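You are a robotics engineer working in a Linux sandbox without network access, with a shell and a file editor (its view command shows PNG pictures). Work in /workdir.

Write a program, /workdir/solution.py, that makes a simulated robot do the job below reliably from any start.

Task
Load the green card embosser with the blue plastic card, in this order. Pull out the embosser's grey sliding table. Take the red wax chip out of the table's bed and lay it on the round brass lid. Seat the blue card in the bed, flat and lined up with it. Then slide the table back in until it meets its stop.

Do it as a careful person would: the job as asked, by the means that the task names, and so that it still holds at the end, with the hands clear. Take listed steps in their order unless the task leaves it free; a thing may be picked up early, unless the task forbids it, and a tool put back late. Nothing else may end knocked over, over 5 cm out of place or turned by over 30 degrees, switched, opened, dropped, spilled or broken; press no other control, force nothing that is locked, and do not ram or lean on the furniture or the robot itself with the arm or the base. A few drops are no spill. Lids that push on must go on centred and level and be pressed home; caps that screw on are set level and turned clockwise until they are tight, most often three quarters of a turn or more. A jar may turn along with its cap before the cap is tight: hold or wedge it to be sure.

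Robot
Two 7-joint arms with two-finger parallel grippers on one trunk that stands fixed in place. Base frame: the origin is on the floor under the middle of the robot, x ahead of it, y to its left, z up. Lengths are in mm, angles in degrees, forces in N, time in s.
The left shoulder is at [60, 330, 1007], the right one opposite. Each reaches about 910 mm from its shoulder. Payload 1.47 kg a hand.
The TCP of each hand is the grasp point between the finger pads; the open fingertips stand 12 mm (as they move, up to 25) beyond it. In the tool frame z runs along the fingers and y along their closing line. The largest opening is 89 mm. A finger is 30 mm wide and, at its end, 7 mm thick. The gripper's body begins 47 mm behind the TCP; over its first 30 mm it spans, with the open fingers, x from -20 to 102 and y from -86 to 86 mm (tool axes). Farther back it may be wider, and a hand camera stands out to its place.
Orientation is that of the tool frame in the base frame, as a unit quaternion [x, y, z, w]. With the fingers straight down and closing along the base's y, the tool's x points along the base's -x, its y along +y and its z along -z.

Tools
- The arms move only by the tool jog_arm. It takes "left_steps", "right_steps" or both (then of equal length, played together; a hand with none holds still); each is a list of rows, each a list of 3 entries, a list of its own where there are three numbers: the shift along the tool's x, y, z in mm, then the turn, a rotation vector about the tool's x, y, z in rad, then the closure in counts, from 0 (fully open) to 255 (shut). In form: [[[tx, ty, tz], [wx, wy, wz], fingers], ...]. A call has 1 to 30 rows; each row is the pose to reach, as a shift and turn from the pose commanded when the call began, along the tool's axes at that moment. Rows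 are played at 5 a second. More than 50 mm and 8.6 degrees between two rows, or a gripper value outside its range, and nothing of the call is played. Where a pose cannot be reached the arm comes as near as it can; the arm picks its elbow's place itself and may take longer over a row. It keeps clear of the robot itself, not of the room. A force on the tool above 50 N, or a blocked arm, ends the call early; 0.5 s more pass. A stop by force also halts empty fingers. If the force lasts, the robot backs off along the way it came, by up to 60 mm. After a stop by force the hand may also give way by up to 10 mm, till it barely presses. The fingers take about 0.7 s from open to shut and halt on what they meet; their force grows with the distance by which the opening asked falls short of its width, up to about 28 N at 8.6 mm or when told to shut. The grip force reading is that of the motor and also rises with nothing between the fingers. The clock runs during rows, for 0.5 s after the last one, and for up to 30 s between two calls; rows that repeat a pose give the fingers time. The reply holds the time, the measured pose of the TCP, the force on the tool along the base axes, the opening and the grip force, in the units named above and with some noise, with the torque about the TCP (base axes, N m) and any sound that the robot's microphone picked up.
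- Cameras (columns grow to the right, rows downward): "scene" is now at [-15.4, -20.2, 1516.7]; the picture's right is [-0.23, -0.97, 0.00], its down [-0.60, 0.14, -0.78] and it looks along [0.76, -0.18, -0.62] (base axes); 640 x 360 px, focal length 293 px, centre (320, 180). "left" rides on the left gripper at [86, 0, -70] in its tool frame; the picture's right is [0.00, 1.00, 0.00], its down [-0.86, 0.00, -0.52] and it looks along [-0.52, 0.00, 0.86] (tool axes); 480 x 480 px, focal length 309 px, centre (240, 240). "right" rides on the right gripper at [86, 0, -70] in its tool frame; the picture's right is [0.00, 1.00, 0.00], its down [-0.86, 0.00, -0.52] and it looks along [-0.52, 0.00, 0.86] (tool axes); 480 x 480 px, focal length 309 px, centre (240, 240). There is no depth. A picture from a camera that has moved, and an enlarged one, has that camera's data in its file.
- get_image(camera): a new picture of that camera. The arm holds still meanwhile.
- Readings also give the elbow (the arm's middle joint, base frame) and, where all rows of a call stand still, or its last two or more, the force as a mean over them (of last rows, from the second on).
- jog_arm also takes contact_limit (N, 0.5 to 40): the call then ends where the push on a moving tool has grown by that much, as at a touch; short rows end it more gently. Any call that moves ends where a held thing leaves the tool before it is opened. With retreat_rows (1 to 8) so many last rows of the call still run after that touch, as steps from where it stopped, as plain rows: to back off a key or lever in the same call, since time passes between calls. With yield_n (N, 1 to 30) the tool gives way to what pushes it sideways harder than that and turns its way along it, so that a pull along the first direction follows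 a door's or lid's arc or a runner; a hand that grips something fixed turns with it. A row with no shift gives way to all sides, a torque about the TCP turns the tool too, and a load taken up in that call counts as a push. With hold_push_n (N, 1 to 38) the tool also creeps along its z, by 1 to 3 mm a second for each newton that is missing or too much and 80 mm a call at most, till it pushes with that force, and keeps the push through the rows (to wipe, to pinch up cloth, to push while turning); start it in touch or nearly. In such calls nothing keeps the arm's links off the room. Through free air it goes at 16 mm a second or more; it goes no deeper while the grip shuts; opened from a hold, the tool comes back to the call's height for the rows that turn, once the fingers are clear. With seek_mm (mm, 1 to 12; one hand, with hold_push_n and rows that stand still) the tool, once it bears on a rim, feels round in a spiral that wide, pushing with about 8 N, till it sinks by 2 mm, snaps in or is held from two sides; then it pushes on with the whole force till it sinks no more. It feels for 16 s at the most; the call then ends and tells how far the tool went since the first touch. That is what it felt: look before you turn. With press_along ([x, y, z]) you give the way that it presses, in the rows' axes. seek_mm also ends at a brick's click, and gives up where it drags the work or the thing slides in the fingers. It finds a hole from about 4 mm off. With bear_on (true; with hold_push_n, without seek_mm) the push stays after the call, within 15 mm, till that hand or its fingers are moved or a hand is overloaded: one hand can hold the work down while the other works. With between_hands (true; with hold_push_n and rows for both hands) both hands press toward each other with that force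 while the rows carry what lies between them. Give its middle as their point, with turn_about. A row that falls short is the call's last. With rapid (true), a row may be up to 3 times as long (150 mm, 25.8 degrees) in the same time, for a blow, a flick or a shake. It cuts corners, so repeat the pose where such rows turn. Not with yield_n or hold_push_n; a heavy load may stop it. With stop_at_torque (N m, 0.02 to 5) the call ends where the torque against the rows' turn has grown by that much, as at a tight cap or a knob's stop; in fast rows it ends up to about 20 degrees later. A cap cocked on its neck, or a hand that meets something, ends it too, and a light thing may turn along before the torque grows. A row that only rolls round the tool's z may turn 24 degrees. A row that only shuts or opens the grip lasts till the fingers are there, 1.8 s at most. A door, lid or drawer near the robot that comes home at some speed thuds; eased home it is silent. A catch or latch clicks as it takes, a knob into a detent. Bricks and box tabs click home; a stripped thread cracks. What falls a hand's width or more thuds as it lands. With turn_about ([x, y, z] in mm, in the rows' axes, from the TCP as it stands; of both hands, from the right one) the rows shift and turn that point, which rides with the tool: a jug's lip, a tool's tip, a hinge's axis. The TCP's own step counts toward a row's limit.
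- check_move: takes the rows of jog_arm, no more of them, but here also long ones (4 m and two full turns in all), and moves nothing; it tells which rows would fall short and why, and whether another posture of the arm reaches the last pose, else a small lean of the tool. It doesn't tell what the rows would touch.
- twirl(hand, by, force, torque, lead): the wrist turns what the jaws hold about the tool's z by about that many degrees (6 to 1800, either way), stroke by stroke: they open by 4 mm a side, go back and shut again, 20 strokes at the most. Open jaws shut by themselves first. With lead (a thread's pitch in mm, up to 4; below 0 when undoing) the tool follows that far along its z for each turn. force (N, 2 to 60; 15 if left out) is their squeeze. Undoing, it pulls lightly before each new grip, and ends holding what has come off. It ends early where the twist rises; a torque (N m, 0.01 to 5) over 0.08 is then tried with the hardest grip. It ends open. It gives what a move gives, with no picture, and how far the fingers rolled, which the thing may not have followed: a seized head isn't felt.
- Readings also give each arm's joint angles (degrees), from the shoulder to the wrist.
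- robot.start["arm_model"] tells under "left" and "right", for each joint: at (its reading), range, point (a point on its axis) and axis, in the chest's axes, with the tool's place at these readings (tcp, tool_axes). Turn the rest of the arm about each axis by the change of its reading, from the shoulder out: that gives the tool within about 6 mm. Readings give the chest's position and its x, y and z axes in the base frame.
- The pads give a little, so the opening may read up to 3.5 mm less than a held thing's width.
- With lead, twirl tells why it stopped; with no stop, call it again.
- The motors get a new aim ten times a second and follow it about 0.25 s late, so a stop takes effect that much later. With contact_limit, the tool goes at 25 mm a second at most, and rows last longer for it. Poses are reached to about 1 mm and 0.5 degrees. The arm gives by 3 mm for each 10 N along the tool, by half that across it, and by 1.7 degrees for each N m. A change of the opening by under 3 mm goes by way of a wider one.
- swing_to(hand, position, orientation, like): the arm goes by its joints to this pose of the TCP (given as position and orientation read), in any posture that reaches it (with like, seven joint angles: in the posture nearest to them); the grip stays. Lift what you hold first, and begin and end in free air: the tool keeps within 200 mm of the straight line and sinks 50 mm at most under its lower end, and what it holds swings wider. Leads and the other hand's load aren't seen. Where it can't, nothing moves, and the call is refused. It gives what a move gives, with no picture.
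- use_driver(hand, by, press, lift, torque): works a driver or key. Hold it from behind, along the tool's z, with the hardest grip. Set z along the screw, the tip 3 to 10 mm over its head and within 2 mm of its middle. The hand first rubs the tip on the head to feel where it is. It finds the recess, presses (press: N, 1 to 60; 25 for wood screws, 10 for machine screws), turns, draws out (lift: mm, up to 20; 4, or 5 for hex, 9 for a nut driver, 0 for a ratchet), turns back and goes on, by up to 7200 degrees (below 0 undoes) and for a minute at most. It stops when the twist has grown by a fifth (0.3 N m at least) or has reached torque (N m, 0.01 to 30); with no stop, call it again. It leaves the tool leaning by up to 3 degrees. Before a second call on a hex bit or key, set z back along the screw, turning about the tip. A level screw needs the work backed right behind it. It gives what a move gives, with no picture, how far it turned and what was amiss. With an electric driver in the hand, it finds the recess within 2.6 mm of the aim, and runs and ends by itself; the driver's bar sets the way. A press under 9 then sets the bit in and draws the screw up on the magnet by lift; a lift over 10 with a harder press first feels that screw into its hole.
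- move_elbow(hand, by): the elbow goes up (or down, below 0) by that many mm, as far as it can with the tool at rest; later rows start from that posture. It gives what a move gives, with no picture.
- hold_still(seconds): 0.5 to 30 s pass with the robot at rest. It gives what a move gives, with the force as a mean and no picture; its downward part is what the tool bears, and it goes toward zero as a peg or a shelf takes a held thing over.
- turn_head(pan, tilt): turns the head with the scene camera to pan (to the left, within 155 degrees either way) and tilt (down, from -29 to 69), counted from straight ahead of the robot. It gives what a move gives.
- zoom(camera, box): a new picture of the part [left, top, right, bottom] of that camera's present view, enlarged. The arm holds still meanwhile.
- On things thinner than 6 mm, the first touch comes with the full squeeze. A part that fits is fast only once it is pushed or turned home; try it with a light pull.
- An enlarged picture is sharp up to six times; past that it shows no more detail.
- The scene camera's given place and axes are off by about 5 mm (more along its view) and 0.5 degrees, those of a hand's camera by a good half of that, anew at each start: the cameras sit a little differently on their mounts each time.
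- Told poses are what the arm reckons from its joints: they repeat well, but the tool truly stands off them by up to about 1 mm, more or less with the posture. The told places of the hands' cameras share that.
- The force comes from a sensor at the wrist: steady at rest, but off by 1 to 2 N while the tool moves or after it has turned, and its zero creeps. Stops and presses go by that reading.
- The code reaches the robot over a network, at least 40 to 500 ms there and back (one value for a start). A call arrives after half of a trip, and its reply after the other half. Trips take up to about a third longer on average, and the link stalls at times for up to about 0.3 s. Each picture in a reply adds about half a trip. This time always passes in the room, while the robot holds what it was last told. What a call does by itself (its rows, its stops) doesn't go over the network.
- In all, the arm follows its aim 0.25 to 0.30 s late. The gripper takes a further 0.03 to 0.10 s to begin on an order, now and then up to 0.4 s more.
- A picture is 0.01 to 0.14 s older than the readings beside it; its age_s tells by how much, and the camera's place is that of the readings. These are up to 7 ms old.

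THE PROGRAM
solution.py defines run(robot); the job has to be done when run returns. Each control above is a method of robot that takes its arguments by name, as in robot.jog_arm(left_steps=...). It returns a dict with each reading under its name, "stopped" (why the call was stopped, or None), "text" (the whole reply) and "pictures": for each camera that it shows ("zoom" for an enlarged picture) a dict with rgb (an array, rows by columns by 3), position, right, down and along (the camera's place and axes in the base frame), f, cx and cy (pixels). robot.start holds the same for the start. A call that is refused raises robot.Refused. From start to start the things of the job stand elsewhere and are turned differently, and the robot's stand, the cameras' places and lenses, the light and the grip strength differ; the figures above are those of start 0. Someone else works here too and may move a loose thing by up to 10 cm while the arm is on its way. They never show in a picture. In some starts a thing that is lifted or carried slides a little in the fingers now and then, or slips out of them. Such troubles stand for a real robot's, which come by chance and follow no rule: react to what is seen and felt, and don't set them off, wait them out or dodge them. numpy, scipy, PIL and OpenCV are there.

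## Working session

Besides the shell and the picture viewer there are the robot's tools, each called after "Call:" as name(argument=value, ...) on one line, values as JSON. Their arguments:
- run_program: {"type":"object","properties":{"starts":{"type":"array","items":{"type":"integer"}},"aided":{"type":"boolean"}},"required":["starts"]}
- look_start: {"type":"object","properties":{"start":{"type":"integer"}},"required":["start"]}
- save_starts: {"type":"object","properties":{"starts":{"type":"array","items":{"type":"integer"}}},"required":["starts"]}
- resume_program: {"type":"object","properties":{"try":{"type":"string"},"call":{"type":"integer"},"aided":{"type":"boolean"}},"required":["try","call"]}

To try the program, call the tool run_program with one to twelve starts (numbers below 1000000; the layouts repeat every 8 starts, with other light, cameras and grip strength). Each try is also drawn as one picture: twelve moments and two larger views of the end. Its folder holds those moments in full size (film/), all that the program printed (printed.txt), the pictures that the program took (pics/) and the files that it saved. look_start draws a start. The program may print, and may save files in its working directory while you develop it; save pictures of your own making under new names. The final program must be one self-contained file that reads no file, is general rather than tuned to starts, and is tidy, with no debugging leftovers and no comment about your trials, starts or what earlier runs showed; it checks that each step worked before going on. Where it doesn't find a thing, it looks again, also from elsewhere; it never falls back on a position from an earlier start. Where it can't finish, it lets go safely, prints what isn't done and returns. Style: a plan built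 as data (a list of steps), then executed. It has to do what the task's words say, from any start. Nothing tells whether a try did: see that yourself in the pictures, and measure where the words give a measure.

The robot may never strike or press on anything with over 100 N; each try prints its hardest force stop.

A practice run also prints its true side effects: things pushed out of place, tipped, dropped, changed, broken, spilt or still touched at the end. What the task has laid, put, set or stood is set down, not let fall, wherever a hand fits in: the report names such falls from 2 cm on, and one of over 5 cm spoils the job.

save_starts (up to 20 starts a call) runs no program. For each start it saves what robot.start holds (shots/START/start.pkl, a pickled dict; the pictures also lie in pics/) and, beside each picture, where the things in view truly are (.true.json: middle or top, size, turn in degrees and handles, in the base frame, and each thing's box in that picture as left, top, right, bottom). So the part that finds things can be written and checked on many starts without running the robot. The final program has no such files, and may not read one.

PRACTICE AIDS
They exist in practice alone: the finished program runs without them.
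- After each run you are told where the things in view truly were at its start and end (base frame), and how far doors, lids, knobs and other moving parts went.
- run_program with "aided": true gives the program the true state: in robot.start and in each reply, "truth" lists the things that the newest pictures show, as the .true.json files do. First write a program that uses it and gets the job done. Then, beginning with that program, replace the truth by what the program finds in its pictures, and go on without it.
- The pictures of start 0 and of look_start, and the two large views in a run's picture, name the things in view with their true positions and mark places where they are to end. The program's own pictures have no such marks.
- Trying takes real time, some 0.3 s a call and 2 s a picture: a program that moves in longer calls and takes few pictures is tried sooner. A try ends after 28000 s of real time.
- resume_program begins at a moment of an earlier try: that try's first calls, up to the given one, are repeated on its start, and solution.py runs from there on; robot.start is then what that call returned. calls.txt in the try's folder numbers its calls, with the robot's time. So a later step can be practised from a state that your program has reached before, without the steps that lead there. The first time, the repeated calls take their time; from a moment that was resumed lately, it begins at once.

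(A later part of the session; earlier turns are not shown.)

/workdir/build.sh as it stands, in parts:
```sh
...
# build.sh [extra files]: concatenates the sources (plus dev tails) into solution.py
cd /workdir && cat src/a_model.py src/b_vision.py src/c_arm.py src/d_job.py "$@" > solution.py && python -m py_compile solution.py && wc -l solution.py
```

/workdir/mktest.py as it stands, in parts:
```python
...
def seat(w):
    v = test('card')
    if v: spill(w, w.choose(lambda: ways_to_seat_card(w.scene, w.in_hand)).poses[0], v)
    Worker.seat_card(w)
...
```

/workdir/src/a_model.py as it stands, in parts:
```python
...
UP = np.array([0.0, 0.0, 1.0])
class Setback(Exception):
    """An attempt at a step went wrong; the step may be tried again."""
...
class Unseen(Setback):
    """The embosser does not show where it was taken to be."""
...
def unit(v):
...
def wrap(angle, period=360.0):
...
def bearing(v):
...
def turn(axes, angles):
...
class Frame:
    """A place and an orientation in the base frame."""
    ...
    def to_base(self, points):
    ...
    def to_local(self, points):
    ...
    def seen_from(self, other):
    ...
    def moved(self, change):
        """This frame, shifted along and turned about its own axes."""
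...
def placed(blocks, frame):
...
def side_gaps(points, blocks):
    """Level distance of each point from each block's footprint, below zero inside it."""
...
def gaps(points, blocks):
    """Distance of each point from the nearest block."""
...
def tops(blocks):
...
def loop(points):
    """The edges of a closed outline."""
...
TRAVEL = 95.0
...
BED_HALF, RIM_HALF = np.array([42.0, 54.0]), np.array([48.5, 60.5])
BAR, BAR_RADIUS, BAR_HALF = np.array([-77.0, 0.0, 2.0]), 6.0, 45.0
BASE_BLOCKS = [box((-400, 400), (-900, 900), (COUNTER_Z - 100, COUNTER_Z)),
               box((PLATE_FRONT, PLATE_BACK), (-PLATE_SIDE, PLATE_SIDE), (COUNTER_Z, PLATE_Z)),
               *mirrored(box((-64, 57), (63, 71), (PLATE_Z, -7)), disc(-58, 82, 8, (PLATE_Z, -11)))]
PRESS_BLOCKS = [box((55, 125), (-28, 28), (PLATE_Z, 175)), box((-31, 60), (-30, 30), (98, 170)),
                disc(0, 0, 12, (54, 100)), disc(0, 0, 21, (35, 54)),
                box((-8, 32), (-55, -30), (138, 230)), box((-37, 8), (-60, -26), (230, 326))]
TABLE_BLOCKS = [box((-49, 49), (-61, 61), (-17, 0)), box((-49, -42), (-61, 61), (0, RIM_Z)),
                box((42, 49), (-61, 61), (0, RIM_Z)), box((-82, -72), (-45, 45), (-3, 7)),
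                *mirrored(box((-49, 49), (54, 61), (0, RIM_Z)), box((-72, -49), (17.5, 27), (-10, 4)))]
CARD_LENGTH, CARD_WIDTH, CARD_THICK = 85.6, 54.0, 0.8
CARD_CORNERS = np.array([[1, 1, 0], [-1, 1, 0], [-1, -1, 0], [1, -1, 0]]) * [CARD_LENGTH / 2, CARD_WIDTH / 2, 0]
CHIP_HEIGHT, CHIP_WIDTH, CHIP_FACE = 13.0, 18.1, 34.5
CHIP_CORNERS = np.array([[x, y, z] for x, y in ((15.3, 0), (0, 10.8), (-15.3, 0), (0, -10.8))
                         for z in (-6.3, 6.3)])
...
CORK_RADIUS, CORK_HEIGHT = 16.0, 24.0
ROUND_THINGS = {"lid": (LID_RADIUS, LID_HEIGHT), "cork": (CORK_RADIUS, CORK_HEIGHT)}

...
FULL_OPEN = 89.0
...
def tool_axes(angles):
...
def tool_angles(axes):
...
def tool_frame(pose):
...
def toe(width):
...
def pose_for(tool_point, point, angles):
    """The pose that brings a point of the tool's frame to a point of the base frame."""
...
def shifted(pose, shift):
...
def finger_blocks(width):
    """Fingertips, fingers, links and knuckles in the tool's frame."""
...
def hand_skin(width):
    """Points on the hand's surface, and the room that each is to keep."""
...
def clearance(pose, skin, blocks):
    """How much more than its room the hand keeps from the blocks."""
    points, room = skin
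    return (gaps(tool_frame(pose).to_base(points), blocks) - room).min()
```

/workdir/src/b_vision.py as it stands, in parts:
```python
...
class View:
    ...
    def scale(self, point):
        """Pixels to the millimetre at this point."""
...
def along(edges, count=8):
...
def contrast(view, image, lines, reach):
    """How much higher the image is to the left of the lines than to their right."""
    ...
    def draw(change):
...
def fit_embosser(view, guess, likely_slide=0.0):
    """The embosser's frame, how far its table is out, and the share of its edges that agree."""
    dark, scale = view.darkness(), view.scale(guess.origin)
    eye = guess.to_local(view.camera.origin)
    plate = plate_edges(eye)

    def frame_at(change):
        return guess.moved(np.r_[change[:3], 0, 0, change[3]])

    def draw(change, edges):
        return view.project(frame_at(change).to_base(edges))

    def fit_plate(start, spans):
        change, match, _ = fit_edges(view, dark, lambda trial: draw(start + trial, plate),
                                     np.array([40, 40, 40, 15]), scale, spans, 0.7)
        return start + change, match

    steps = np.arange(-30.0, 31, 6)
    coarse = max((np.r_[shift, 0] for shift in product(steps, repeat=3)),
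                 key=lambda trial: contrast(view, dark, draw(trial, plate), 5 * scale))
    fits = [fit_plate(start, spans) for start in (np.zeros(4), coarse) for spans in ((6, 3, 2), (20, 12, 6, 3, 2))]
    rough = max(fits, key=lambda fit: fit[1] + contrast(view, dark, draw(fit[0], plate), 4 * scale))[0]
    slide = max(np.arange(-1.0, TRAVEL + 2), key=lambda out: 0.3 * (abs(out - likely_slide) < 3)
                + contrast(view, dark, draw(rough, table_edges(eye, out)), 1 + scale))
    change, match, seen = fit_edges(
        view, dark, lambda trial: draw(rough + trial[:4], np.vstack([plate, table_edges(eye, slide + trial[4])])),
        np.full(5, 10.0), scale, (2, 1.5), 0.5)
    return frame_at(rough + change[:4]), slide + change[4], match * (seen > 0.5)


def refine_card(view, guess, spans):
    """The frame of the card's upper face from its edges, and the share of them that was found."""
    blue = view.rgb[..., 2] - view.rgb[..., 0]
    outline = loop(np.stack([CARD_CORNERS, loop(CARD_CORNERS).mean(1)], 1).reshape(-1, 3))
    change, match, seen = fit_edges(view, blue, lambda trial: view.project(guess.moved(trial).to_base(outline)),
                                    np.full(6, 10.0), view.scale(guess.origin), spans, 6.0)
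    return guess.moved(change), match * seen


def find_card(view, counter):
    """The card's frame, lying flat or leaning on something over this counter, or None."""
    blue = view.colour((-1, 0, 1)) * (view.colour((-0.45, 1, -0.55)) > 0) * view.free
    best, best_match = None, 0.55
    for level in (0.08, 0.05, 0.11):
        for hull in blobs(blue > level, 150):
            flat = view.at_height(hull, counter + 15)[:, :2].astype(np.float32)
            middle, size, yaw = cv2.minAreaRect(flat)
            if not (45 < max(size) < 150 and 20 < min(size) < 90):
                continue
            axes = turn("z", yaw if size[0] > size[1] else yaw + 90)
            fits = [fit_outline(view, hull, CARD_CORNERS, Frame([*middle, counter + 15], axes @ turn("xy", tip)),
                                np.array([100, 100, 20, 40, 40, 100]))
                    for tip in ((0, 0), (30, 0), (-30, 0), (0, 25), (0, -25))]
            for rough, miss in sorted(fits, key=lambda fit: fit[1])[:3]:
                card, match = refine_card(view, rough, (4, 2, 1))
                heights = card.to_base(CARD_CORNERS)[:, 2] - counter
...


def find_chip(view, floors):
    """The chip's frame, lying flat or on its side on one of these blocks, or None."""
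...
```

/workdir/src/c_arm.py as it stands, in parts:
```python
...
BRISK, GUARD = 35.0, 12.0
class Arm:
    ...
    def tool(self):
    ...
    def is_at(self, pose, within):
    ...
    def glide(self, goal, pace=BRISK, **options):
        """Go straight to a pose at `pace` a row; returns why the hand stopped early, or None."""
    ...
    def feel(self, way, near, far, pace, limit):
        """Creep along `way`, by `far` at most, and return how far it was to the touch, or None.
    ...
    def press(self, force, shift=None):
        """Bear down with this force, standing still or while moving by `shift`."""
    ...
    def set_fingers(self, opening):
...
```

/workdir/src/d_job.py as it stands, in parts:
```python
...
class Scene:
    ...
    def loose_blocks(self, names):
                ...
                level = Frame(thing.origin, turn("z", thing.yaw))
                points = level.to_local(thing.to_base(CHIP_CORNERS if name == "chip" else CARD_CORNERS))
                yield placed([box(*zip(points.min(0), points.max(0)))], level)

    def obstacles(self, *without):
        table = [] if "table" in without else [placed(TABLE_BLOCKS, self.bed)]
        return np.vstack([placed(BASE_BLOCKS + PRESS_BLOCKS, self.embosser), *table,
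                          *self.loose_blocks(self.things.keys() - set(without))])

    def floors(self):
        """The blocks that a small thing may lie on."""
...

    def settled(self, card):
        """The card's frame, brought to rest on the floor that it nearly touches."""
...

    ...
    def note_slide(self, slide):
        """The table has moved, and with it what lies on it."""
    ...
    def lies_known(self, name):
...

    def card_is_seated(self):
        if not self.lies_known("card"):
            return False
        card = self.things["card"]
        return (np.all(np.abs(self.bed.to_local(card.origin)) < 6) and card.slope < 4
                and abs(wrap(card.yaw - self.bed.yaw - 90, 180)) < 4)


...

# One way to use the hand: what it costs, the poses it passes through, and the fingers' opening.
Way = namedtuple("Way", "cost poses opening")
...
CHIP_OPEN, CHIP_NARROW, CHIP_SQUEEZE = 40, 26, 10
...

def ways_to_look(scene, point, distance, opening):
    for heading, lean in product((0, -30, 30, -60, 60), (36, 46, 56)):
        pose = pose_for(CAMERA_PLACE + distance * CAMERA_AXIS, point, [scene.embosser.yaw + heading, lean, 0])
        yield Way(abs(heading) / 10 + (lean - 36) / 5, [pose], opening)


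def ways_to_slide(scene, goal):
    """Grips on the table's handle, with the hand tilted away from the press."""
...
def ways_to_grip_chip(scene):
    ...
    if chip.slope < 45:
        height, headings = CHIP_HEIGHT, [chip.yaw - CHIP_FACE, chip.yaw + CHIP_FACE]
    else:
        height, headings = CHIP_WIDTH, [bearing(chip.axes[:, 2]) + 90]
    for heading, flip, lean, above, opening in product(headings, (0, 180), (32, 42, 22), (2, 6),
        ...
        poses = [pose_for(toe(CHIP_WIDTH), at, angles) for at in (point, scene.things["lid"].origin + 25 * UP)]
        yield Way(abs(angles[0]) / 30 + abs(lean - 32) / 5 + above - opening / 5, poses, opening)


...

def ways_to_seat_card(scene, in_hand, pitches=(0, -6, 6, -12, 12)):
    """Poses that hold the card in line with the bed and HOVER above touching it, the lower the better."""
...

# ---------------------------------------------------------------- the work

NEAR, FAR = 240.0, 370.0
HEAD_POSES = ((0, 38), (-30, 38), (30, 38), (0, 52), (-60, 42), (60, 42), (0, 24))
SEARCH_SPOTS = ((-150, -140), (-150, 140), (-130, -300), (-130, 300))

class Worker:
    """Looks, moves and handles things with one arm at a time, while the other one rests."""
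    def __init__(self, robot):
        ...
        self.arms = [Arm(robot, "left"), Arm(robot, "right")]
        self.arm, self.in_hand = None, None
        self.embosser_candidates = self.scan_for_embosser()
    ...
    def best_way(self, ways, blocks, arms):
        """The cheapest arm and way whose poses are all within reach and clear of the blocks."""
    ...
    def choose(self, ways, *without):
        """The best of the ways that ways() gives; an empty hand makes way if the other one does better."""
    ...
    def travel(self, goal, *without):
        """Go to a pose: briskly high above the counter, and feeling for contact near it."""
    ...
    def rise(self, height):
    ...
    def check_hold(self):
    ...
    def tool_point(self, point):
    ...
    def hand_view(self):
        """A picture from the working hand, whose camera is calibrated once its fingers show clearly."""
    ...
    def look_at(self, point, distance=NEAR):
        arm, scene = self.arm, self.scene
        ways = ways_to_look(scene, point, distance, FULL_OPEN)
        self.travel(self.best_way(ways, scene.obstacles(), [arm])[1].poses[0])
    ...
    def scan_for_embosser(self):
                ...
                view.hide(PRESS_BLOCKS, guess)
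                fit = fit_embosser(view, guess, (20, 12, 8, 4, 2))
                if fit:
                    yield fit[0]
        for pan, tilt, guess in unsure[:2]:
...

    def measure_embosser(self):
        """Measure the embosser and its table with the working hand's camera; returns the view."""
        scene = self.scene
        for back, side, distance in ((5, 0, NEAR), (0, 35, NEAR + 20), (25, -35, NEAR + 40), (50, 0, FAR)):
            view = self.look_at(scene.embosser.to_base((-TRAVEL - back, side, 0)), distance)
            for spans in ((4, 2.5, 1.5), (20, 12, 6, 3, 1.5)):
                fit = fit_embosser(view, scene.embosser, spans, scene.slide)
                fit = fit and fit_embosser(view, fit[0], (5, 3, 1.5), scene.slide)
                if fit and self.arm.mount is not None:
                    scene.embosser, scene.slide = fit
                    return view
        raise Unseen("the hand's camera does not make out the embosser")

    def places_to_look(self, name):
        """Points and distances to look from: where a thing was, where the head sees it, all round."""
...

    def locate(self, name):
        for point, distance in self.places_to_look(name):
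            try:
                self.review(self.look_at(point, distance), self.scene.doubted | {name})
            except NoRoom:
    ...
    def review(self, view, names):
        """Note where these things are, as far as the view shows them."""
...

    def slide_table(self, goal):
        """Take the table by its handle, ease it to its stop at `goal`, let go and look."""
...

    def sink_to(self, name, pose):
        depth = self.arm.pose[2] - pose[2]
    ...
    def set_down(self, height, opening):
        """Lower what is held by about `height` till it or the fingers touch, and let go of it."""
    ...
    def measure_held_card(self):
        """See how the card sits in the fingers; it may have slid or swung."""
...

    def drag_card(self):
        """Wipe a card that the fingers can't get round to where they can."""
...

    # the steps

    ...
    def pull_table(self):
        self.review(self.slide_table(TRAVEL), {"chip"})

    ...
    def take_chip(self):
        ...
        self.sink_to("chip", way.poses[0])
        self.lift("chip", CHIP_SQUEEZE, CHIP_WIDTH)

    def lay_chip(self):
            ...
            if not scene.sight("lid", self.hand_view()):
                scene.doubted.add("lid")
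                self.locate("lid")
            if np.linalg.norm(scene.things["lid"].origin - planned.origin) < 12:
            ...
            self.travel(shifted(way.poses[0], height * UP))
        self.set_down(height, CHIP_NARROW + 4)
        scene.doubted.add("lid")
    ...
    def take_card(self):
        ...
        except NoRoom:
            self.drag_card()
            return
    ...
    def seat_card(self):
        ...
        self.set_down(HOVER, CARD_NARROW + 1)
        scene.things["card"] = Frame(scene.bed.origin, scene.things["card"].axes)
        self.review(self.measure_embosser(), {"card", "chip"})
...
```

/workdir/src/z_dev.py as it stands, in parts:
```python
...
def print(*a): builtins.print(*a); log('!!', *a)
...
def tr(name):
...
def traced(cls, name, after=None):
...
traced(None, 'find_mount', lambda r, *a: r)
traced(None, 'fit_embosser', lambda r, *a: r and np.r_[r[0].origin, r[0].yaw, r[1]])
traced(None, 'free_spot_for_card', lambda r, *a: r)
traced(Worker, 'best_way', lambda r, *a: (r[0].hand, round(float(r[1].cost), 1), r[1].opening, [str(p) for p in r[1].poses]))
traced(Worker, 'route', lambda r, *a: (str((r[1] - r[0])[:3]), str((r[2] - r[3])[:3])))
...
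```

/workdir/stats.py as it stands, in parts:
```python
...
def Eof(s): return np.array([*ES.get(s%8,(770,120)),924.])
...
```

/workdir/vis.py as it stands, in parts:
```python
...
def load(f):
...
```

```bash
cd /workdir && python - <<'EOF'
s=open('src/b_vision.py').read()
s=s.replace('''    steps = np.arange(-30.0, 31, 6)
    coarse = max((np.r_[shift, 0] for shift in product(steps, repeat=3)),
                 key=lambda trial: contrast(view, dark, draw(trial, plate), 5 * scale))
''','''    def stands_out(change):
        lines = draw(change, plate)
        return contrast(view, dark, lines, 4 * scale) + contrast(view, dark, lines, 13 * scale)

    coarse = max((np.r_[shift, 0] for shift in product(np.arange(-30.0, 31, 6), repeat=3)), key=stands_out)
''')
s=s.replace("fit[1] + contrast(view, dark, draw(fit[0], plate), 4 * scale))[0]","fit[1] + stands_out(fit[0]))[0]")
s=s.replace('''def refine_card(view, guess, spans):''','''def refine_card(view, guess, slack=(10.0,) * 6):''')
s=s.replace("np.full(6, 10.0), view.scale(guess.origin), spans, 6.0)","np.array(slack), view.scale(guess.origin), (4, 2, 1), 6.0)")
s=s.replace("refine_card(view, rough, (4, 2, 1))","refine_card(view, rough)")
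open('src/b_vision.py','w').write(s)

s=open('src/d_job.py').read()
a=s.index("# One way to use the hand"); b=s.index("def ways_to_look")
s=s[:a]+'''# One way to use the hand: what it costs, the poses it passes through, the fingers' opening, the
# width of what they are to grip, and whether they bear down while they work.
Way = namedtuple("Way", "cost poses opening span pressed", defaults=(0.0, False))

BAR_OPEN, CHIP_OPEN, CHIP_NARROW = 26, 40, 28
HOVER = 10.0


'''+s[b:]
s=s.replace("def ways_to_look(scene, point, distance, opening):","def ways_to_look(scene, point, distance):").replace("(lean - 36) / 5, [pose], opening)","(lean - 36) / 5, [pose], FULL_OPEN)").replace("ways_to_look(scene, point, distance, FULL_OPEN)","ways_to_look(scene, point, distance)")
s=s.replace("above - opening / 5, poses, opening)","above - opening / 5, poses, opening, span)")
s=s.replace("height, headings = CHIP_HEIGHT, [chip.yaw","height, span, headings = CHIP_HEIGHT, CHIP_WIDTH, [chip.yaw").replace("height, headings = CHIP_WIDTH, [bearing","height, span, headings = CHIP_WIDTH, CHIP_HEIGHT, [bearing")
a=s.index("def ways_to_seat_card"); b=s.index("# ---------------------------------------------------------------- the work")
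s=s[:a]+'''def ways_to_seat_card(scene, in_hand, span, pitches=(0, -6, 6, -12, 12)):
    """Poses that hold the card in line with the bed, HOVER above touching it; low and level is best."""
    feet = np.vstack([in_hand.to_base(CARD_CORNERS), *map(corners, finger_blocks(span)[:2])]) - in_hand.origin
    for yaw, roll, pitch in product((-90, 90), range(-15, 16, 3), pitches):
        axes = scene.bed.axes @ turn("ZXY", [yaw, roll, pitch]) @ in_hand.axes.T
        height = -(feet @ axes[2]).min()
        pose = pose_for(in_hand.origin, scene.bed.origin + (height + HOVER) * UP, tool_angles(axes))
        yield Way(height + (abs(roll) + abs(pitch)) / 2, [pose], min(round(span) + 6, FULL_OPEN))


def card_sides(card):
    """The card's frame in each quarter turn, with its size along that frame's x and y."""
    for quarter in range(4):
        yield card.moved([0, 0, 0, 0, 0, 90 * quarter]), *np.roll([CARD_LENGTH, CARD_WIDTH], quarter)


def ways_to_grip_card(scene):
    """Grips on two opposite edges of the card, each with a pose that seats it.

    Where the fingertips have room under the card they go that deep. Otherwise they stop just
    above what it lies on, to be pressed onto that before they shut.
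    """
    card, blocks = scene.things["card"], scene.obstacles("card")
    depths = ((7, 12, 0), (5, 10, 4), (5, 5, 8), (3, 5, 14), (-0.7, 5, 22))
    for (side, length, span), share, lean in product(card_sides(card), np.linspace(-0.39, 0.39, 7), (20, 30, 38, 45, 52)):
        heading, roll = wrap(bearing(side.axes[:, 1]) - 90), np.degrees(np.arcsin(side.axes[2, 1]))
        for depth, room, cost in depths:
            pressed, opening = depth < 0, min(span + room, FULL_OPEN)
            if abs(roll) > (4.5 if pressed else 35) or abs(heading) > 135:
                continue
            sunk = depth + pressed * abs(side.axes[2, 1]) * span / 2
            grip = pose_for(toe(span), side.to_base((share * length, 0, 0)) - sunk * UP,
                            [heading, lean, 0 if pressed else roll])
            in_hand = card.seen_from(tool_frame(grip))
            if 10 < in_hand.slope < 60 and all(clearance(grip, hand_skin(width), blocks) >= 0 for width in (opening, span)):
                cost += 20 * abs(share) + abs(lean - 38) / 4 + (span - CARD_WIDTH) / 2
                for seat in ways_to_seat_card(scene, in_hand, span, pitches=[0]):
                    yield Way(cost + seat.cost, [grip, *seat.poses], opening, span, pressed)
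                break


def card_shift_cost(scene):
    """A function that rates level shifts of the card by how well it can be gripped after them."""
    card, bed = scene.things["card"], scene.bed
    outline = card.to_base(np.vstack([CARD_CORNERS, along(loop(CARD_CORNERS))]))
    if scene.card_is_on_table():
        return lambda shift: 10 * np.linalg.norm(bed.to_local(card.origin + shift)[:2])
    blocks = scene.obstacles("card", "press")[1:]
    known_ground = cv2.convexHull(np.vstack([outline, *map(corners, blocks)])[:, :2].astype(np.float32))
    low = outline[outline[:, 2] < outline[:, 2].min() + 4]
    walls = blocks[tops(blocks) > low[:, 2].min()]
    fingers = card.to_base([(x, y, 0) for x in (-15, 15) for y in (-42, 42)])
    downhill = card.axes[:, 2] * [1, 1, 0]

    def overlap(points, others):
        return max(0.0, 2 - side_gaps(points, others).min())

    def cost(shift):
        jam = max(overlap(low + share * shift, walls) for share in np.linspace(0, 1, 10)) - overlap(low, walls)
        astray = max(0.0, -cv2.pointPolygonTest(known_ground, (card.origin + shift)[:2].tolist(), True))
        toward_edge = max(0.0, -shift @ bed.axes[:, 0])
        return (np.linalg.norm(shift) - 100 * unit(shift) @ downhill + 10 * overlap(outline + shift, blocks)
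                + 4 * overlap(fingers + shift, blocks) + 20 * jam + 10 * astray + 3 * toward_edge)

    return cost


def ways_to_shift_card(scene):
    """Moves of the shut fingers that push the card by a raised edge, or wipe it along if it is level."""
    card, cost = scene.things["card"], card_shift_cost(scene)
    for (side, length, span), distance in product(card_sides(card), (12, 24, 40)):
        inward = unit(side.axes[:, 1] * [1, 1, 0])
        outcome = cost(distance * inward)
        for share, depth, flip, lean in product(np.linspace(-0.4, 0.4, 5), (8, 3), (-90, 90), (35, 20, 48)):
            point = side.to_base((share * length, -span / 2, 0)) - depth * UP
            if point[2] > scene.counter + 1:
                poses = [pose_for(toe(0), point + (gone - 7) * inward, [wrap(bearing(inward) + flip), lean, 0])
                         for gone in (-5, distance / 2, distance)]
                yield Way(outcome + 100 * abs(share) - 2 * depth + abs(lean - 35) / 5, poses, 0)
    # A wipe on the table must not go inward, or it would take the table along.
    headings = range(90, 271, 10) if scene.card_is_on_table() else range(0, 360, 15)
    shift = min((scene.bed.axes @ turn("z", heading) @ [distance, 0, 0]
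                 for heading, distance in product(headings, range(3, 70, 3))), key=cost)
    for heading, lean in product(range(-90, 91, 15), (35, 20, 48)):
        poses = [pose_for(toe(0), card.origin + 3 * UP + gone, [heading, lean, 0]) for gone in (0, shift)]
        misfit = np.degrees(abs(tool_axes(poses[0][3:])[:, 1] @ card.axes[:, 2]))
        yield Way(cost(shift) + 25 * card.slope + 10 * misfit + abs(heading) / 30 + abs(lean - 35) / 5,
                  poses, 0, pressed=True)


'''+s[b:]

s=s.replace('''        table = [] if "table" in without else [placed(TABLE_BLOCKS, self.bed)]
        return np.vstack([placed(BASE_BLOCKS + PRESS_BLOCKS, self.embosser), *table,
                          *self.loose_blocks(self.things.keys() - set(without))])''','''        fixed = {"base": placed(BASE_BLOCKS, self.embosser), "press": placed(PRESS_BLOCKS, self.embosser),
                 "table": placed(TABLE_BLOCKS, self.bed)}
        return np.vstack([*(blocks for name, blocks in fixed.items() if name not in without),
                          *self.loose_blocks(self.things.keys() - set(without))])''')
s=s.replace('''    def card_is_seated(self):
        if not self.lies_known("card"):
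            return False
        card = self.things["card"]
        return (np.all(np.abs(self.bed.to_local(card.origin)) < 6) and card.slope < 4
                and abs(wrap(card.yaw - self.bed.yaw - 90, 180)) < 4)
''','''    def card_is_on_table(self):
        card = self.things["card"].seen_from(self.bed)
        return card.to_base(CARD_CORNERS)[:, 2].min() > -5 and np.all(np.abs(card.origin[:2]) < RIM_HALF + 25)

    def card_is_seated(self):
        if not self.lies_known("card"):
            return False
        card = self.things["card"].seen_from(self.bed)
        return np.all(np.abs(card.origin) < 6) and card.slope < 4 and abs(wrap(card.yaw - 90, 180)) < 4
''')
s=s.replace('''    def settled(self, card):''','''    def drift(self, name, view):
        """How far the chip or card lies from where it was seen, or None if it isn't about there."""
        thing = self.things[name]
        if name == "card":
            seen, match = refine_card(view, thing, (10, 10, 0.01, 0.01, 0.01, 10))
            seen = seen if match > 0.45 else None
        else:
            seen = find_chip(view, self.floors())
        if seen is None or np.linalg.norm(seen.origin - thing.origin) > 4 or abs(wrap(seen.yaw - thing.yaw, 180)) > 15:
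            return None
        return (seen.origin - thing.origin) * [1, 1, 0]

    def settled(self, card):''')
s=s.replace('''                fit = fit_embosser(view, guess, (20, 12, 8, 4, 2))
                if fit:
                    yield fit[0]''','''                frame, _, match = fit_embosser(view, guess)
                if match > 0.62:
                    yield frame''')
a=s.index("    def measure_embosser"); b=s.index("    def places_to_look")
s=s[:a]+'''    def measure_embosser(self):
        """Measure the embosser and its table with the hand's camera till two looks agree; returns the view."""
        scene = self.scene
        for back, side, farther in EMBOSSER_LOOKS:
            view = self.look_at(scene.embosser.to_base((-TRAVEL - back, side, 0)), NEAR + farther)
            frame, slide, match = fit_embosser(view, scene.embosser, scene.slide)
            if match > 0.72:
                agrees = np.linalg.norm(frame.origin - scene.embosser.origin) < 4
                scene.embosser, scene.slide = frame, slide
                if agrees and self.arm.mount is not None:
                    return view
        raise Unseen("the hand's camera does not make out the embosser")

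'''+s[b:]
s=s.replace("SEARCH_SPOTS =","EMBOSSER_LOOKS = ((5, 0, 0), (0, 0, 10), (0, 35, 20), (25, -35, 40), (15, 10, 0), (-10, -15, 25))\nSEARCH_SPOTS =")
a=s.index("    def slide_table"); b=s.index("    def sink_to")
s=s[:a]+'''    def take_handle(self, grip):
        """Feel the fingers down round the handle's bar and shut them; False if they don't hold it."""
        arm = self.arm
        across, _, fingers = tool_axes(grip[3:]).T
        self.travel(shifted(grip, -60 * fingers))
        arm.set_fingers(BAR_OPEN)
        for aside in (0, 2.5, -2.5):
            arm.glide(shifted(grip, aside * across - 20 * fingers), contact_limit=GUARD)
            touch = arm.feel(fingers, 17, 20, 3, 6)
            if touch is None or touch > 17:
                arm.set_fingers(0)
                return abs(arm.width - 2 * BAR_RADIUS) < 4
        return False

    def slide_table(self, goal):
        """Take the table by its handle, ease it to its stop at `goal` and let go; returns a view of it."""
        scene = self.scene
        grip = self.choose(lambda: ways_to_slide(scene, goal), "table", "chip", "card").poses[0]
        arm, scene.at_stop, touch = self.arm, False, None
        if self.take_handle(grip):
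            start, outward, distance = arm.pose, -scene.embosser.axes[:, 0], abs(goal - scene.slide)
            way = outward if goal else -outward
            arm.glide(shifted(start, max(0.0, distance - 5) * way), 4, contact_limit=20)
            left = distance - (arm.pose - start)[:3] @ way
            touch = arm.feel(way, left - 2, left + 6, max(0.3, left / 50), 8)
            scene.note_slide(np.clip(scene.slide + (arm.pose - start)[:3] @ outward, 0, TRAVEL))
        arm.set_fingers(BAR_OPEN)
        arm.glide(shifted(arm.pose, -40 * arm.tool.axes[:, 2]), contact_limit=GUARD)
        view = self.measure_embosser()
        if touch is None or abs(scene.slide - goal) > 4:
            raise Setback("the table has not met its stop")
        scene.at_stop = True
        return view

    def hover_over(self, name, ways):
        """Bring the open hand right above a thing that still lies as planned; returns the way to grip it."""
        scene = self.scene
        for _ in range(4):
            way = self.choose(lambda: ways(scene), name)
            arm, planned = self.arm, scene.things[name]
            above = self.above(name, way)
            arm.opening = way.opening
            self.travel(above)
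            drift = scene.drift(name, self.hand_view())
            if drift is None:
                self.locate(name)
                if np.linalg.norm(scene.things[name].origin - planned.origin) > 3:
                    continue
                arm.opening, drift = way.opening, np.zeros(3)
                self.travel(above)
            arm.glide(shifted(above, drift), contact_limit=GUARD)
            return way._replace(poses=[shifted(way.poses[0], drift)])
        raise Setback(f"the {name} does not stay where it was seen")

    def above(self, name, way):
        """A way's first pose, raised till the toe is clear above the thing."""
        top = self.scene.things[name].to_base(SHAPES[name])[:, 2].max()
        sunk = top - tool_frame(way.poses[0]).to_base(toe(way.opening))[2]
        return shifted(way.poses[0], (sunk + HOVER) * UP)

    def lift(self, name, way, squeeze):
        """Shut the fingers on a thing, by `squeeze` more than it is wide, and lift it clear."""
        arm, scene = self.arm, self.scene
        self.in_hand = scene.things[name].seen_from(arm.tool)
        arm.set_fingers(way.span - squeeze)
        if not arm.opening + 1.2 < arm.width < way.span + 7:
            scene.doubted.add(name)
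            arm.set_fingers(way.opening)
            raise Setback(f"the fingers did not shut on the {name}")
        scene.held = name
        self.rise(max(HOVER, scene.bed.origin[2] + HOVER + 2 - self.tool_point(toe(arm.width))[2]))
        self.check_hold()

'''+s[b:]
s=s.replace('''    def locate(self, name):
''','''    def locate(self, name):
        self.scene.doubted.add(name)
''').replace("self.scene.doubted | {name})","set(self.scene.doubted))").replace('''                scene.doubted.add("lid")
                self.locate("lid")''','''                self.locate("lid")''')
s=s.replace('thing.to_base(CHIP_CORNERS if name == "chip" else CARD_CORNERS)','thing.to_base(SHAPES[name])')
a=s.index("    def drag_card"); b=s.index("    # the steps")
s=s[:a]+'''    def shift_card(self):
        """Move a card that the fingers can't get round to where they can; each time in a less usual way."""
        scene, rng = self.scene, np.random.default_rng(self.shifts)
        way = self.choose(lambda: (way._replace(cost=way.cost + rng.uniform(0, 150 * self.shifts))
                                   for way in ways_to_shift_card(scene)), "card")
        self.shifts += 1
        arm, start, end = self.arm, way.poses[0], way.poses[-1]
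        arm.opening = 0
        self.travel(self.above("card", way))
        scene.doubted |= {"card", "chip", "lid"}
        if way.pressed:
            self.bear_down(start)
            arm.press(PRESS_FORCE, (end - start)[:3])
        else:
            self.sink_to("card", start)
            arm.glide(end, 3, contact_limit=4)
            arm.glide(shifted(arm.pose, 4 * unit((start - end)[:3])), contact_limit=GUARD)
        self.rise(max(HOVER, self.above("card", way)[2] - arm.pose[2]))

    def bear_down(self, pose):
        """Put the fingertips down on what lies just under this pose."""
        depth = self.arm.pose[2] - pose[2]
        self.arm.feel(-UP, depth - 2, depth + 8, 1.0, 2)
        self.arm.press(PRESS_FORCE)

'''+s[b:]
s=s.replace("NEAR, FAR = 240.0, 370.0","NEAR, FAR = 240.0, 370.0\nPRESS_FORCE = 5")
s=s.replace("self.arm, self.in_hand = None, None","self.arm, self.in_hand, self.shifts = None, None, 0")
s=s.replace('self.lift("chip", CHIP_SQUEEZE, CHIP_WIDTH)','self.lift("chip", way, 8)').replace("self.set_down(height, CHIP_NARROW + 4)","self.set_down(height, arm.width + 12)")
s=s.replace('self.review(self.slide_table(TRAVEL), {"chip"})','''self.scene.doubted |= {"chip", "card"}
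        self.review(self.slide_table(TRAVEL), {"chip", "lid"})''')
a=s.index("            self.drag_card()"); b=s.index("        scene.things[\"card\"] = Frame(scene.bed.origin")
s=s[:a]+'''            self.shift_card()
            return
        if way.pressed:
            self.bear_down(way.poses[0])
        else:
            self.sink_to("card", way.poses[0])
        self.lift("card", way, 4 if way.pressed else 6)

    def seat_card(self):
        arm, scene = self.arm, self.scene
        for _ in range(4):
            self.measure_held_card()
            way = self.choose(lambda: ways_to_seat_card(scene, self.in_hand, arm.width))
            there = arm.is_at(way.poses[0], 3.5)
            self.travel(way.poses[0])
            if there:
                break
        self.set_down(HOVER, way.opening)
'''+s[b:]
open('src/d_job.py','w').write(s)
s=open('src/a_model.py').read()
s=s.replace('ROUND_THINGS =','SHAPES = {"chip": CHIP_CORNERS, "card": CARD_CORNERS}\nROUND_THINGS =')
s=s.replace('''    points, room = skin
    return (gaps(tool_frame(pose).to_base(points), blocks) - room).min()''','''    points, room = skin
    return (gaps(tool_frame(pose).to_base(points), blocks) - room).min()''')
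open('src/a_model.py','w').write(s)
s=open('src/z_dev.py').read()
s=s.replace("traced(None, 'free_spot_for_card', lambda r, *a: r)","traced(Scene, 'drift', lambda r, s, n, v: (n, str(r), tr(n)))")
s=s.replace("r and np.r_[r[0].origin, r[0].yaw, r[1]]","np.r_[r[0].origin, r[0].yaw, r[1], 100 * r[2]]").replace("r[1].opening, [str","float(r[1].opening), bool(r[1].pressed), [str")
open('src/z_dev.py','w').write(s)
EOF
sed -i 's/ways_to_seat_card(w.scene, w.in_hand)/ways_to_seat_card(w.scene, w.in_hand, w.arm.width)/' mktest.py
python t9.py runs/011* runs/012* runs/013*
cat > t10.py <<'EOF'
# offline coverage of the card planner on resting poses
from rp import *
from scipy.optimize import linprog
class R: pass
rng=np.random.default_rng(int(sys.argv[1])); cnt=Counter()
for i in range(int(sys.argv[2])):
    s=[0,1,2,1][i%4]; E=Eof(s); rb=R(); rb.start=pickle.load(open(f'shots/{s}/start.pkl','rb')); w=Worker(rb); sc=w.scene
    sc.embosser=Frame(E); sc.slide=95; sc.things=dict(lid=Frame(E+[-160,-150,-13]),chip=Frame(E+[-160,-150,-6.5]),cork=Frame(E+[-110,-250,0]))
    f=rng.uniform(0,1); c=E+[-110+float(sys.argv[3])*f+rng.normal(0,6),-250*(1-f),0]; yaw=(90 if s==2 else -90)*f+rng.normal(0,6)
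    g=np.array(list(product(np.linspace(-42.8,42.8,60),np.linspace(-27,27,40),[0]))); pts=Frame(c,turn('z',yaw)).to_base(g); B=sc.obstacles('press')
    hgt=np.where(side_gaps(pts,B)<0,tops(B),900).max(1)
    z,a,b=linprog([1,0,0],A_ub=-np.c_[np.ones(len(g)),g[:,:2]],b_ub=-hgt,bounds=(None,None)).x
    n=unit(np.array([-a,-b,1])); rot=Rotation.align_vectors([n],[UP])[0].as_matrix()
    card=sc.things['card']=Frame([*c[:2],z+.8],turn('z',yaw)@rot); t=time.time()
    try: arm,way=w.best_way(ways_to_grip_card(sc),sc.obstacles('card'),w.arms); k=('press' if way.pressed else 'free')+('L' if way.span>60 else 'W')
    except NoRoom:
        try: arm,way=w.best_way(ways_to_shift_card(sc),sc.obstacles('card'),w.arms); k='wipe' if way.pressed else 'push'
        except NoRoom: k='none'
        print(s,np.r_[card.origin-E,yaw,card.slope],k,round(way.cost),(way.poses[-1]-way.poses[0])[:2],round(time.time()-t,1))
    cnt[k]+=1
print(cnt)
EOF
python t10.py 0 60 -15 > /tmp/a.txt & python t10.py 1 60 15 > /tmp/b.txt; wait; cat /tmp/a.txt /tmp/b.txt
```

```text
011_start1 81 [ 15.3  23.2 -17.5] -0.1 [-4.2 -0.6  0.3 -0.   5.  82.3] [ 0.2 -0.6  0.2 -0.   0.4 94.7]
012_start2 25 [-10.8  -9.3  -9.3] 0.5 [ -3.5   0.8   1.   -0.   90.4 100. ] [  0.9   0.7   0.9   0.   94.8 100. ]
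012_start2 25 [ 4.8 20.9  9.5] 0.0 [-15.    0.7   1.    0.   79.   81.4] [  0.9   0.7   0.9   0.   94.8 100. ]
012_start2 25 [  0.3  14.3 -10.2] 1.6 [-3.5  0.8  0.9 -0.  90.4 96.4] [  0.9   0.7   0.9   0.   94.8 100. ]
012_start2 25 [-10.2  17.3 -18.8] 1.4 [ -3.5   0.8   1.   -0.   90.4 100. ] [  0.9   0.7   0.9   0.   94.8 100. ]
012_start2 86 [17.5  5.3 15.3] 0.8 [-5.5  0.6 -1.3 -0.  87.3 71.4] [-5.5  0.6 -1.3 -0.  87.3 69.6]
012_start8 12 [ -6.4  -1.1 -18.6] -1.7 [-4.3  0.6 -0.3 -0.   4.8 81.6] [-4.3  0.6 -0.3 -0.   4.9 81.6]
012_start8 12 [18.1 11.6  5.1] -1.3 [-4.3  0.6 -0.3  0.  87.6 70.5] [-4.4  0.6 -0.3 -0.   4.9 80.6]
012_start8 12 [ 2.  13.7  1.5] 0.7 [-4.4  0.6 -0.3 -0.   4.9 80.6] [-4.4  0.6 -0.3 -0.   4.9 80.6]
012_start8 12 [-23.3 -15.7   8.7] 0.4 [-4.3  0.6 -0.3  0.  87.6 70.5] [-4.4  0.6 -0.3 -0.   4.9 81.6]
012_start8 26 [-17.8  10.9 -11.2] -2.2 [ -4.7   0.6  -0.3   0.   90.5 100. ] [ -4.7   0.6  -0.3   0.   90.4 100. ]
012_start8 26 [-22.7 -16.3 -15.4] 0.2 [ -4.7   0.6  -0.3   0.   90.4 100. ] [-4.7  0.6 -0.3  0.  90.4 99.1]
012_start8 26 [-2.4 22.9 22.7] 1.8 [ -4.7   0.6  -0.3   0.   90.5 100. ] [ -4.7   0.6  -0.3   0.   90.4 100. ]
012_start8 26 [ 8.6 17.3 21.9] -2.9 [ -4.7   0.6  -0.3   0.   90.5 100. ] [ -4.7   0.6  -0.3   0.   90.4 100. ]
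012_start8 26 [-19.1  -7.  -20.3] 0.6 [ -4.7   0.6  -0.2   0.   90.4 100. ] [ -4.7   0.6  -0.3   0.   90.4 100. ]
012_start8 26 [-12.  -11.8 -10.6] -2.4 [ -4.7   0.6  -0.3   0.   90.5 100. ] [ -4.7   0.6  -0.3   0.   90.4 100. ]
012_start8 26 [12.   7.5  5.3] -2.8 [21.5  0.5 -0.6  0.1 95.2 73.6] [ -4.7   0.6  -0.3   0.   90.5 100. ]
012_start8 26 [ -3.5   9.3 -17.2] -0.7 [ -4.7   0.6  -0.2   0.   90.4 100. ] [ -4.7   0.6  -0.3   0.   90.4 100. ]
012_start8 82 [ -1.7 -20.4   6.6] 0.7 [ 11.2 -19.9 -57.4   0.    2.1  75.2] [ 11.2 -19.9 -57.4   0.    2.1  75.2]
013_start10 25 [-21.6 -21.  -11.4] 0.5 [-5.6  0.1  0.1  0.1 89.5 94.6] [ -0.2   0.    0.1   0.1  94.9 100. ]
013_start10 51 [  0.8  -9.8 -16.3] -0.1 [-4.9 -0.2 -0.1 -0.1 90.8 98.2] [-4.9 -0.2 -0.2 -0.1 90.7 98.2]
013_start10 51 [ 16.7 -22.4  16.4] 1.9 [-4.9 -0.2 -0.1 -0.1 90.8 98.2] [-5.  -0.2 -0.1 -0.1 90.7 98.2]
013_start10 51 [ 21.2   8.2 -17. ] -0.3 [-4.9 -0.2 -0.  -0.1 90.8 98.2] [-4.9 -0.2 -0.2 -0.1 90.7 98.2]
013_start10 51 [-3.   6.6 -5.9] 1.1 [-4.9 -0.2 -0.1 -0.1 90.7 98.2] [-0.5 -0.2 -0.1  0.1 95.1 98.1]
013_start10 51 [-14.8  -7.3   2.2] -0.4 [-13.9  -0.2  -0.1   0.1  81.7  82.1] [-4.9 -0.2 -0.2 -0.1 90.7 98.2]
013_start10 51 [-18.9  23.3   9.6] 2.0 [-4.9 -0.2 -0.1 -0.1 90.8 98.2] [-4.9 -0.2 -0.1 -0.1 90.7 98.2]
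013_start12 12 [-5.8 24.4 -4.7] -1.2 [-4.5  0.6  1.3 -0.1  4.6 82.7] [ 0.4  0.5  1.2 -0.1  0.4 97.9]
013_start12 27 [ -9.6   0.7 -12. ] -0.7 [ -4.9   0.8   0.9  -0.1  89.7 100. ] [ -5.    0.8   1.   -0.1  89.5 100. ]
013_start12 27 [  1.7 -17.1 -11.2] -0.5 [ -5.    0.8   0.9  -0.1  89.6 100. ] [ -5.    0.8   1.   -0.   89.6 100. ]
013_start12 27 [-1.4 15.   7.1] 0.4 [-77.    0.8   1.1  -0.   17.7  66.1] [-76.9   0.8   1.   -0.   17.7  66.1]
013_start12 27 [ 18.5 -15.1 -19.8] -0.6 [ -4.9   0.8   1.   -0.   89.7 100. ] [ -5.    0.8   1.   -0.1  89.6 100. ]
013_start12 27 [-18.1   2.8   3.7] -2.2 [-5.4  0.8  1.  -0.  89.1 98.2] [ -5.    0.8   1.   -0.1  89.5 100. ]
013_start12 27 [10.8  2.8 -3.8] 2.5 [-71.    0.8   1.1   0.   23.6  70.6] [-70.6   0.8   1.1  -0.   24.   71.4]
013_start12 334 [ 17.8 -14.  -16.7] 2.5 [ -4.7   0.9   0.9  -0.   90.1 100. ] [ -4.7   0.9   0.9  -0.   90.1 100. ]
013_start12 334 [-17.1  12.9  -9.4] -0.8 [ -4.7   0.9   0.9  -0.   90.1 100. ] [ -4.7   0.9   0.9  -0.   90.1 100. ]
013_start12 334 [-11.8  10.7  23.2] 1.6 [ -4.8   0.9   0.9  -0.   90.  100. ] [ -4.7   0.9   0.9  -0.   90.1 100. ]
013_start12 334 [ 20.2 -20.1  -6.2] -0.3 [ -4.7   0.9   0.9  -0.   90.  100. ] [ -4.7   0.9   1.   -0.   90.1 100. ]
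013_start16 12 [ 19.6  -4.  -11.8] -2.9 [  5.7 -19.8 -52.5  -0.1  78.8  50.9] [ 11.8 -19.8 -52.5  -0.1   1.8  55.7]
013_start16 12 [-10.6  14.  -24. ] -2.0 [-2.8 -1.2  0.1 -0.2 -2.6 87.1] [-2.7 -1.3  0.  -0.2 -2.4 86. ]
013_start16 12 [-14.6   3.1  13.9] 2.6 [-3.2 -1.2  0.2 -0.3 89.3 64.8] [ 0.2 -1.2 -0.  -0.3  0.4 91.3]
013_start16 12 [ 18.7 -18.2  14.6] 1.1 [-3.3 -1.3  0.3 -0.4  5.8 77.7] [-2.7 -1.3  0.  -0.2 -2.5 88.2]
013_start16 12 [ -3.9 -23.7 -16.6] 1.5 [-2.8 -1.3  0.1 -0.2 -2.6 87.1] [-2.7 -1.3  0.1 -0.2 -2.4 86. ]
013_start16 12 [ -7.  -20.6  -6.5] -1.0 [-2.8 -1.3  0.  -0.2 -2.5 88.2] [-2.7 -1.3  0.1 -0.2 -2.4 84.9]
013_start9 26 [11.   3.7 14.4] 0.0 [-4.4  0.7  0.1 -0.1 90.6 99.1] [-4.4  0.7  0.1 -0.1 90.5 99.1]
013_start9 26 [-16.1  16.1 -10. ] 0.8 [-4.4  0.6  0.1 -0.1 90.5 99.1] [ 0.1  0.7  0.2 -0.2 95.  99.1]
013_start9 26 [ -7.2 -14.3 -16.2] -2.6 [-4.4  0.6  0.1 -0.1 90.5 99.1] [ 0.1  0.6  0.2 -0.2 95.  99.1]
013_start9 26 [  0.9 -18.6   1.2] 0.3 [-4.4  0.7  0.1 -0.1 90.5 99.1] [-4.4  0.7  0.1 -0.1 90.6 99.1]
013_start9 26 [ -0.2 -14.7  -3.3] 2.2 [-4.4  0.7  0.1 -0.1 90.5 99.1] [-4.4  0.7  0.1 -0.1 90.5 99.1]
013_start9 26 [-5.8  0.2 21.5] -1.6 [21.5  0.6  0.  -0.1 94.9 61.9] [-4.4  0.7  0.2 -0.1 90.6 99.1]
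013_start9 166 [-13.7 -16.9  -7.6] -2.5 [-4.4  0.6 -0.  -0.   5.  82.5] [ 0.1  0.7  0.  -0.1  0.4 91.5]
152
2 [-108.2 -175.1  -15.4   26.2    9.7] push 47 [40.2 20.1] 1.5
2 [-111.2 -218.9   -8.1   12.8   29.2] push -7 [-3.8 16.6] 1.4
2 [-112.9 -230.3   -2.9    7.6   37. ] push 1 [-3.8 28.7] 1.0
1 [-112.5 -204.3  -16.6  -10.9    7.6] push 45 [44.2 -8.3] 1.2
Counter({'freeW': 38, 'pressW': 9, 'freeL': 5, 'push': 4, 'pressL': 4})
2 [-108.5 -199.1  -17.4   18.4   12.1] push 35 [27.5  9.1] 1.7
0 [-106.9   -9.6    0.8  -87.6    0. ] wipe 119 [0. 9.] 1.7
2 [-114.9 -221.    -7.6    8.2   30. ] push -13 [-2.4 16.8] 1.4
2 [-115.2 -229.6   -3.7   12.8   35.8] push 3 [-6.4 28.3] 1.3
0 [-105.  -234.3    0.2   -9.5   40.9] push 12 [ 4.8 28.6] 0.9
2 [-105.8 -205.4  -11.2   15.5   24. ] push 14 [27.9  7.8] 1.3
2 [-108.  -217.8   -8.1    7.3   29.2] push 69 [-2.2 16.9] 1.3
2 [-103.4 -199.2  -17.2   13.2   12.4] push 56 [16.5  3.9] 1.8
Counter({'freeW': 36, 'freeL': 8, 'push': 7, 'pressW': 6, 'pressL': 2, 'wipe': 1})
```

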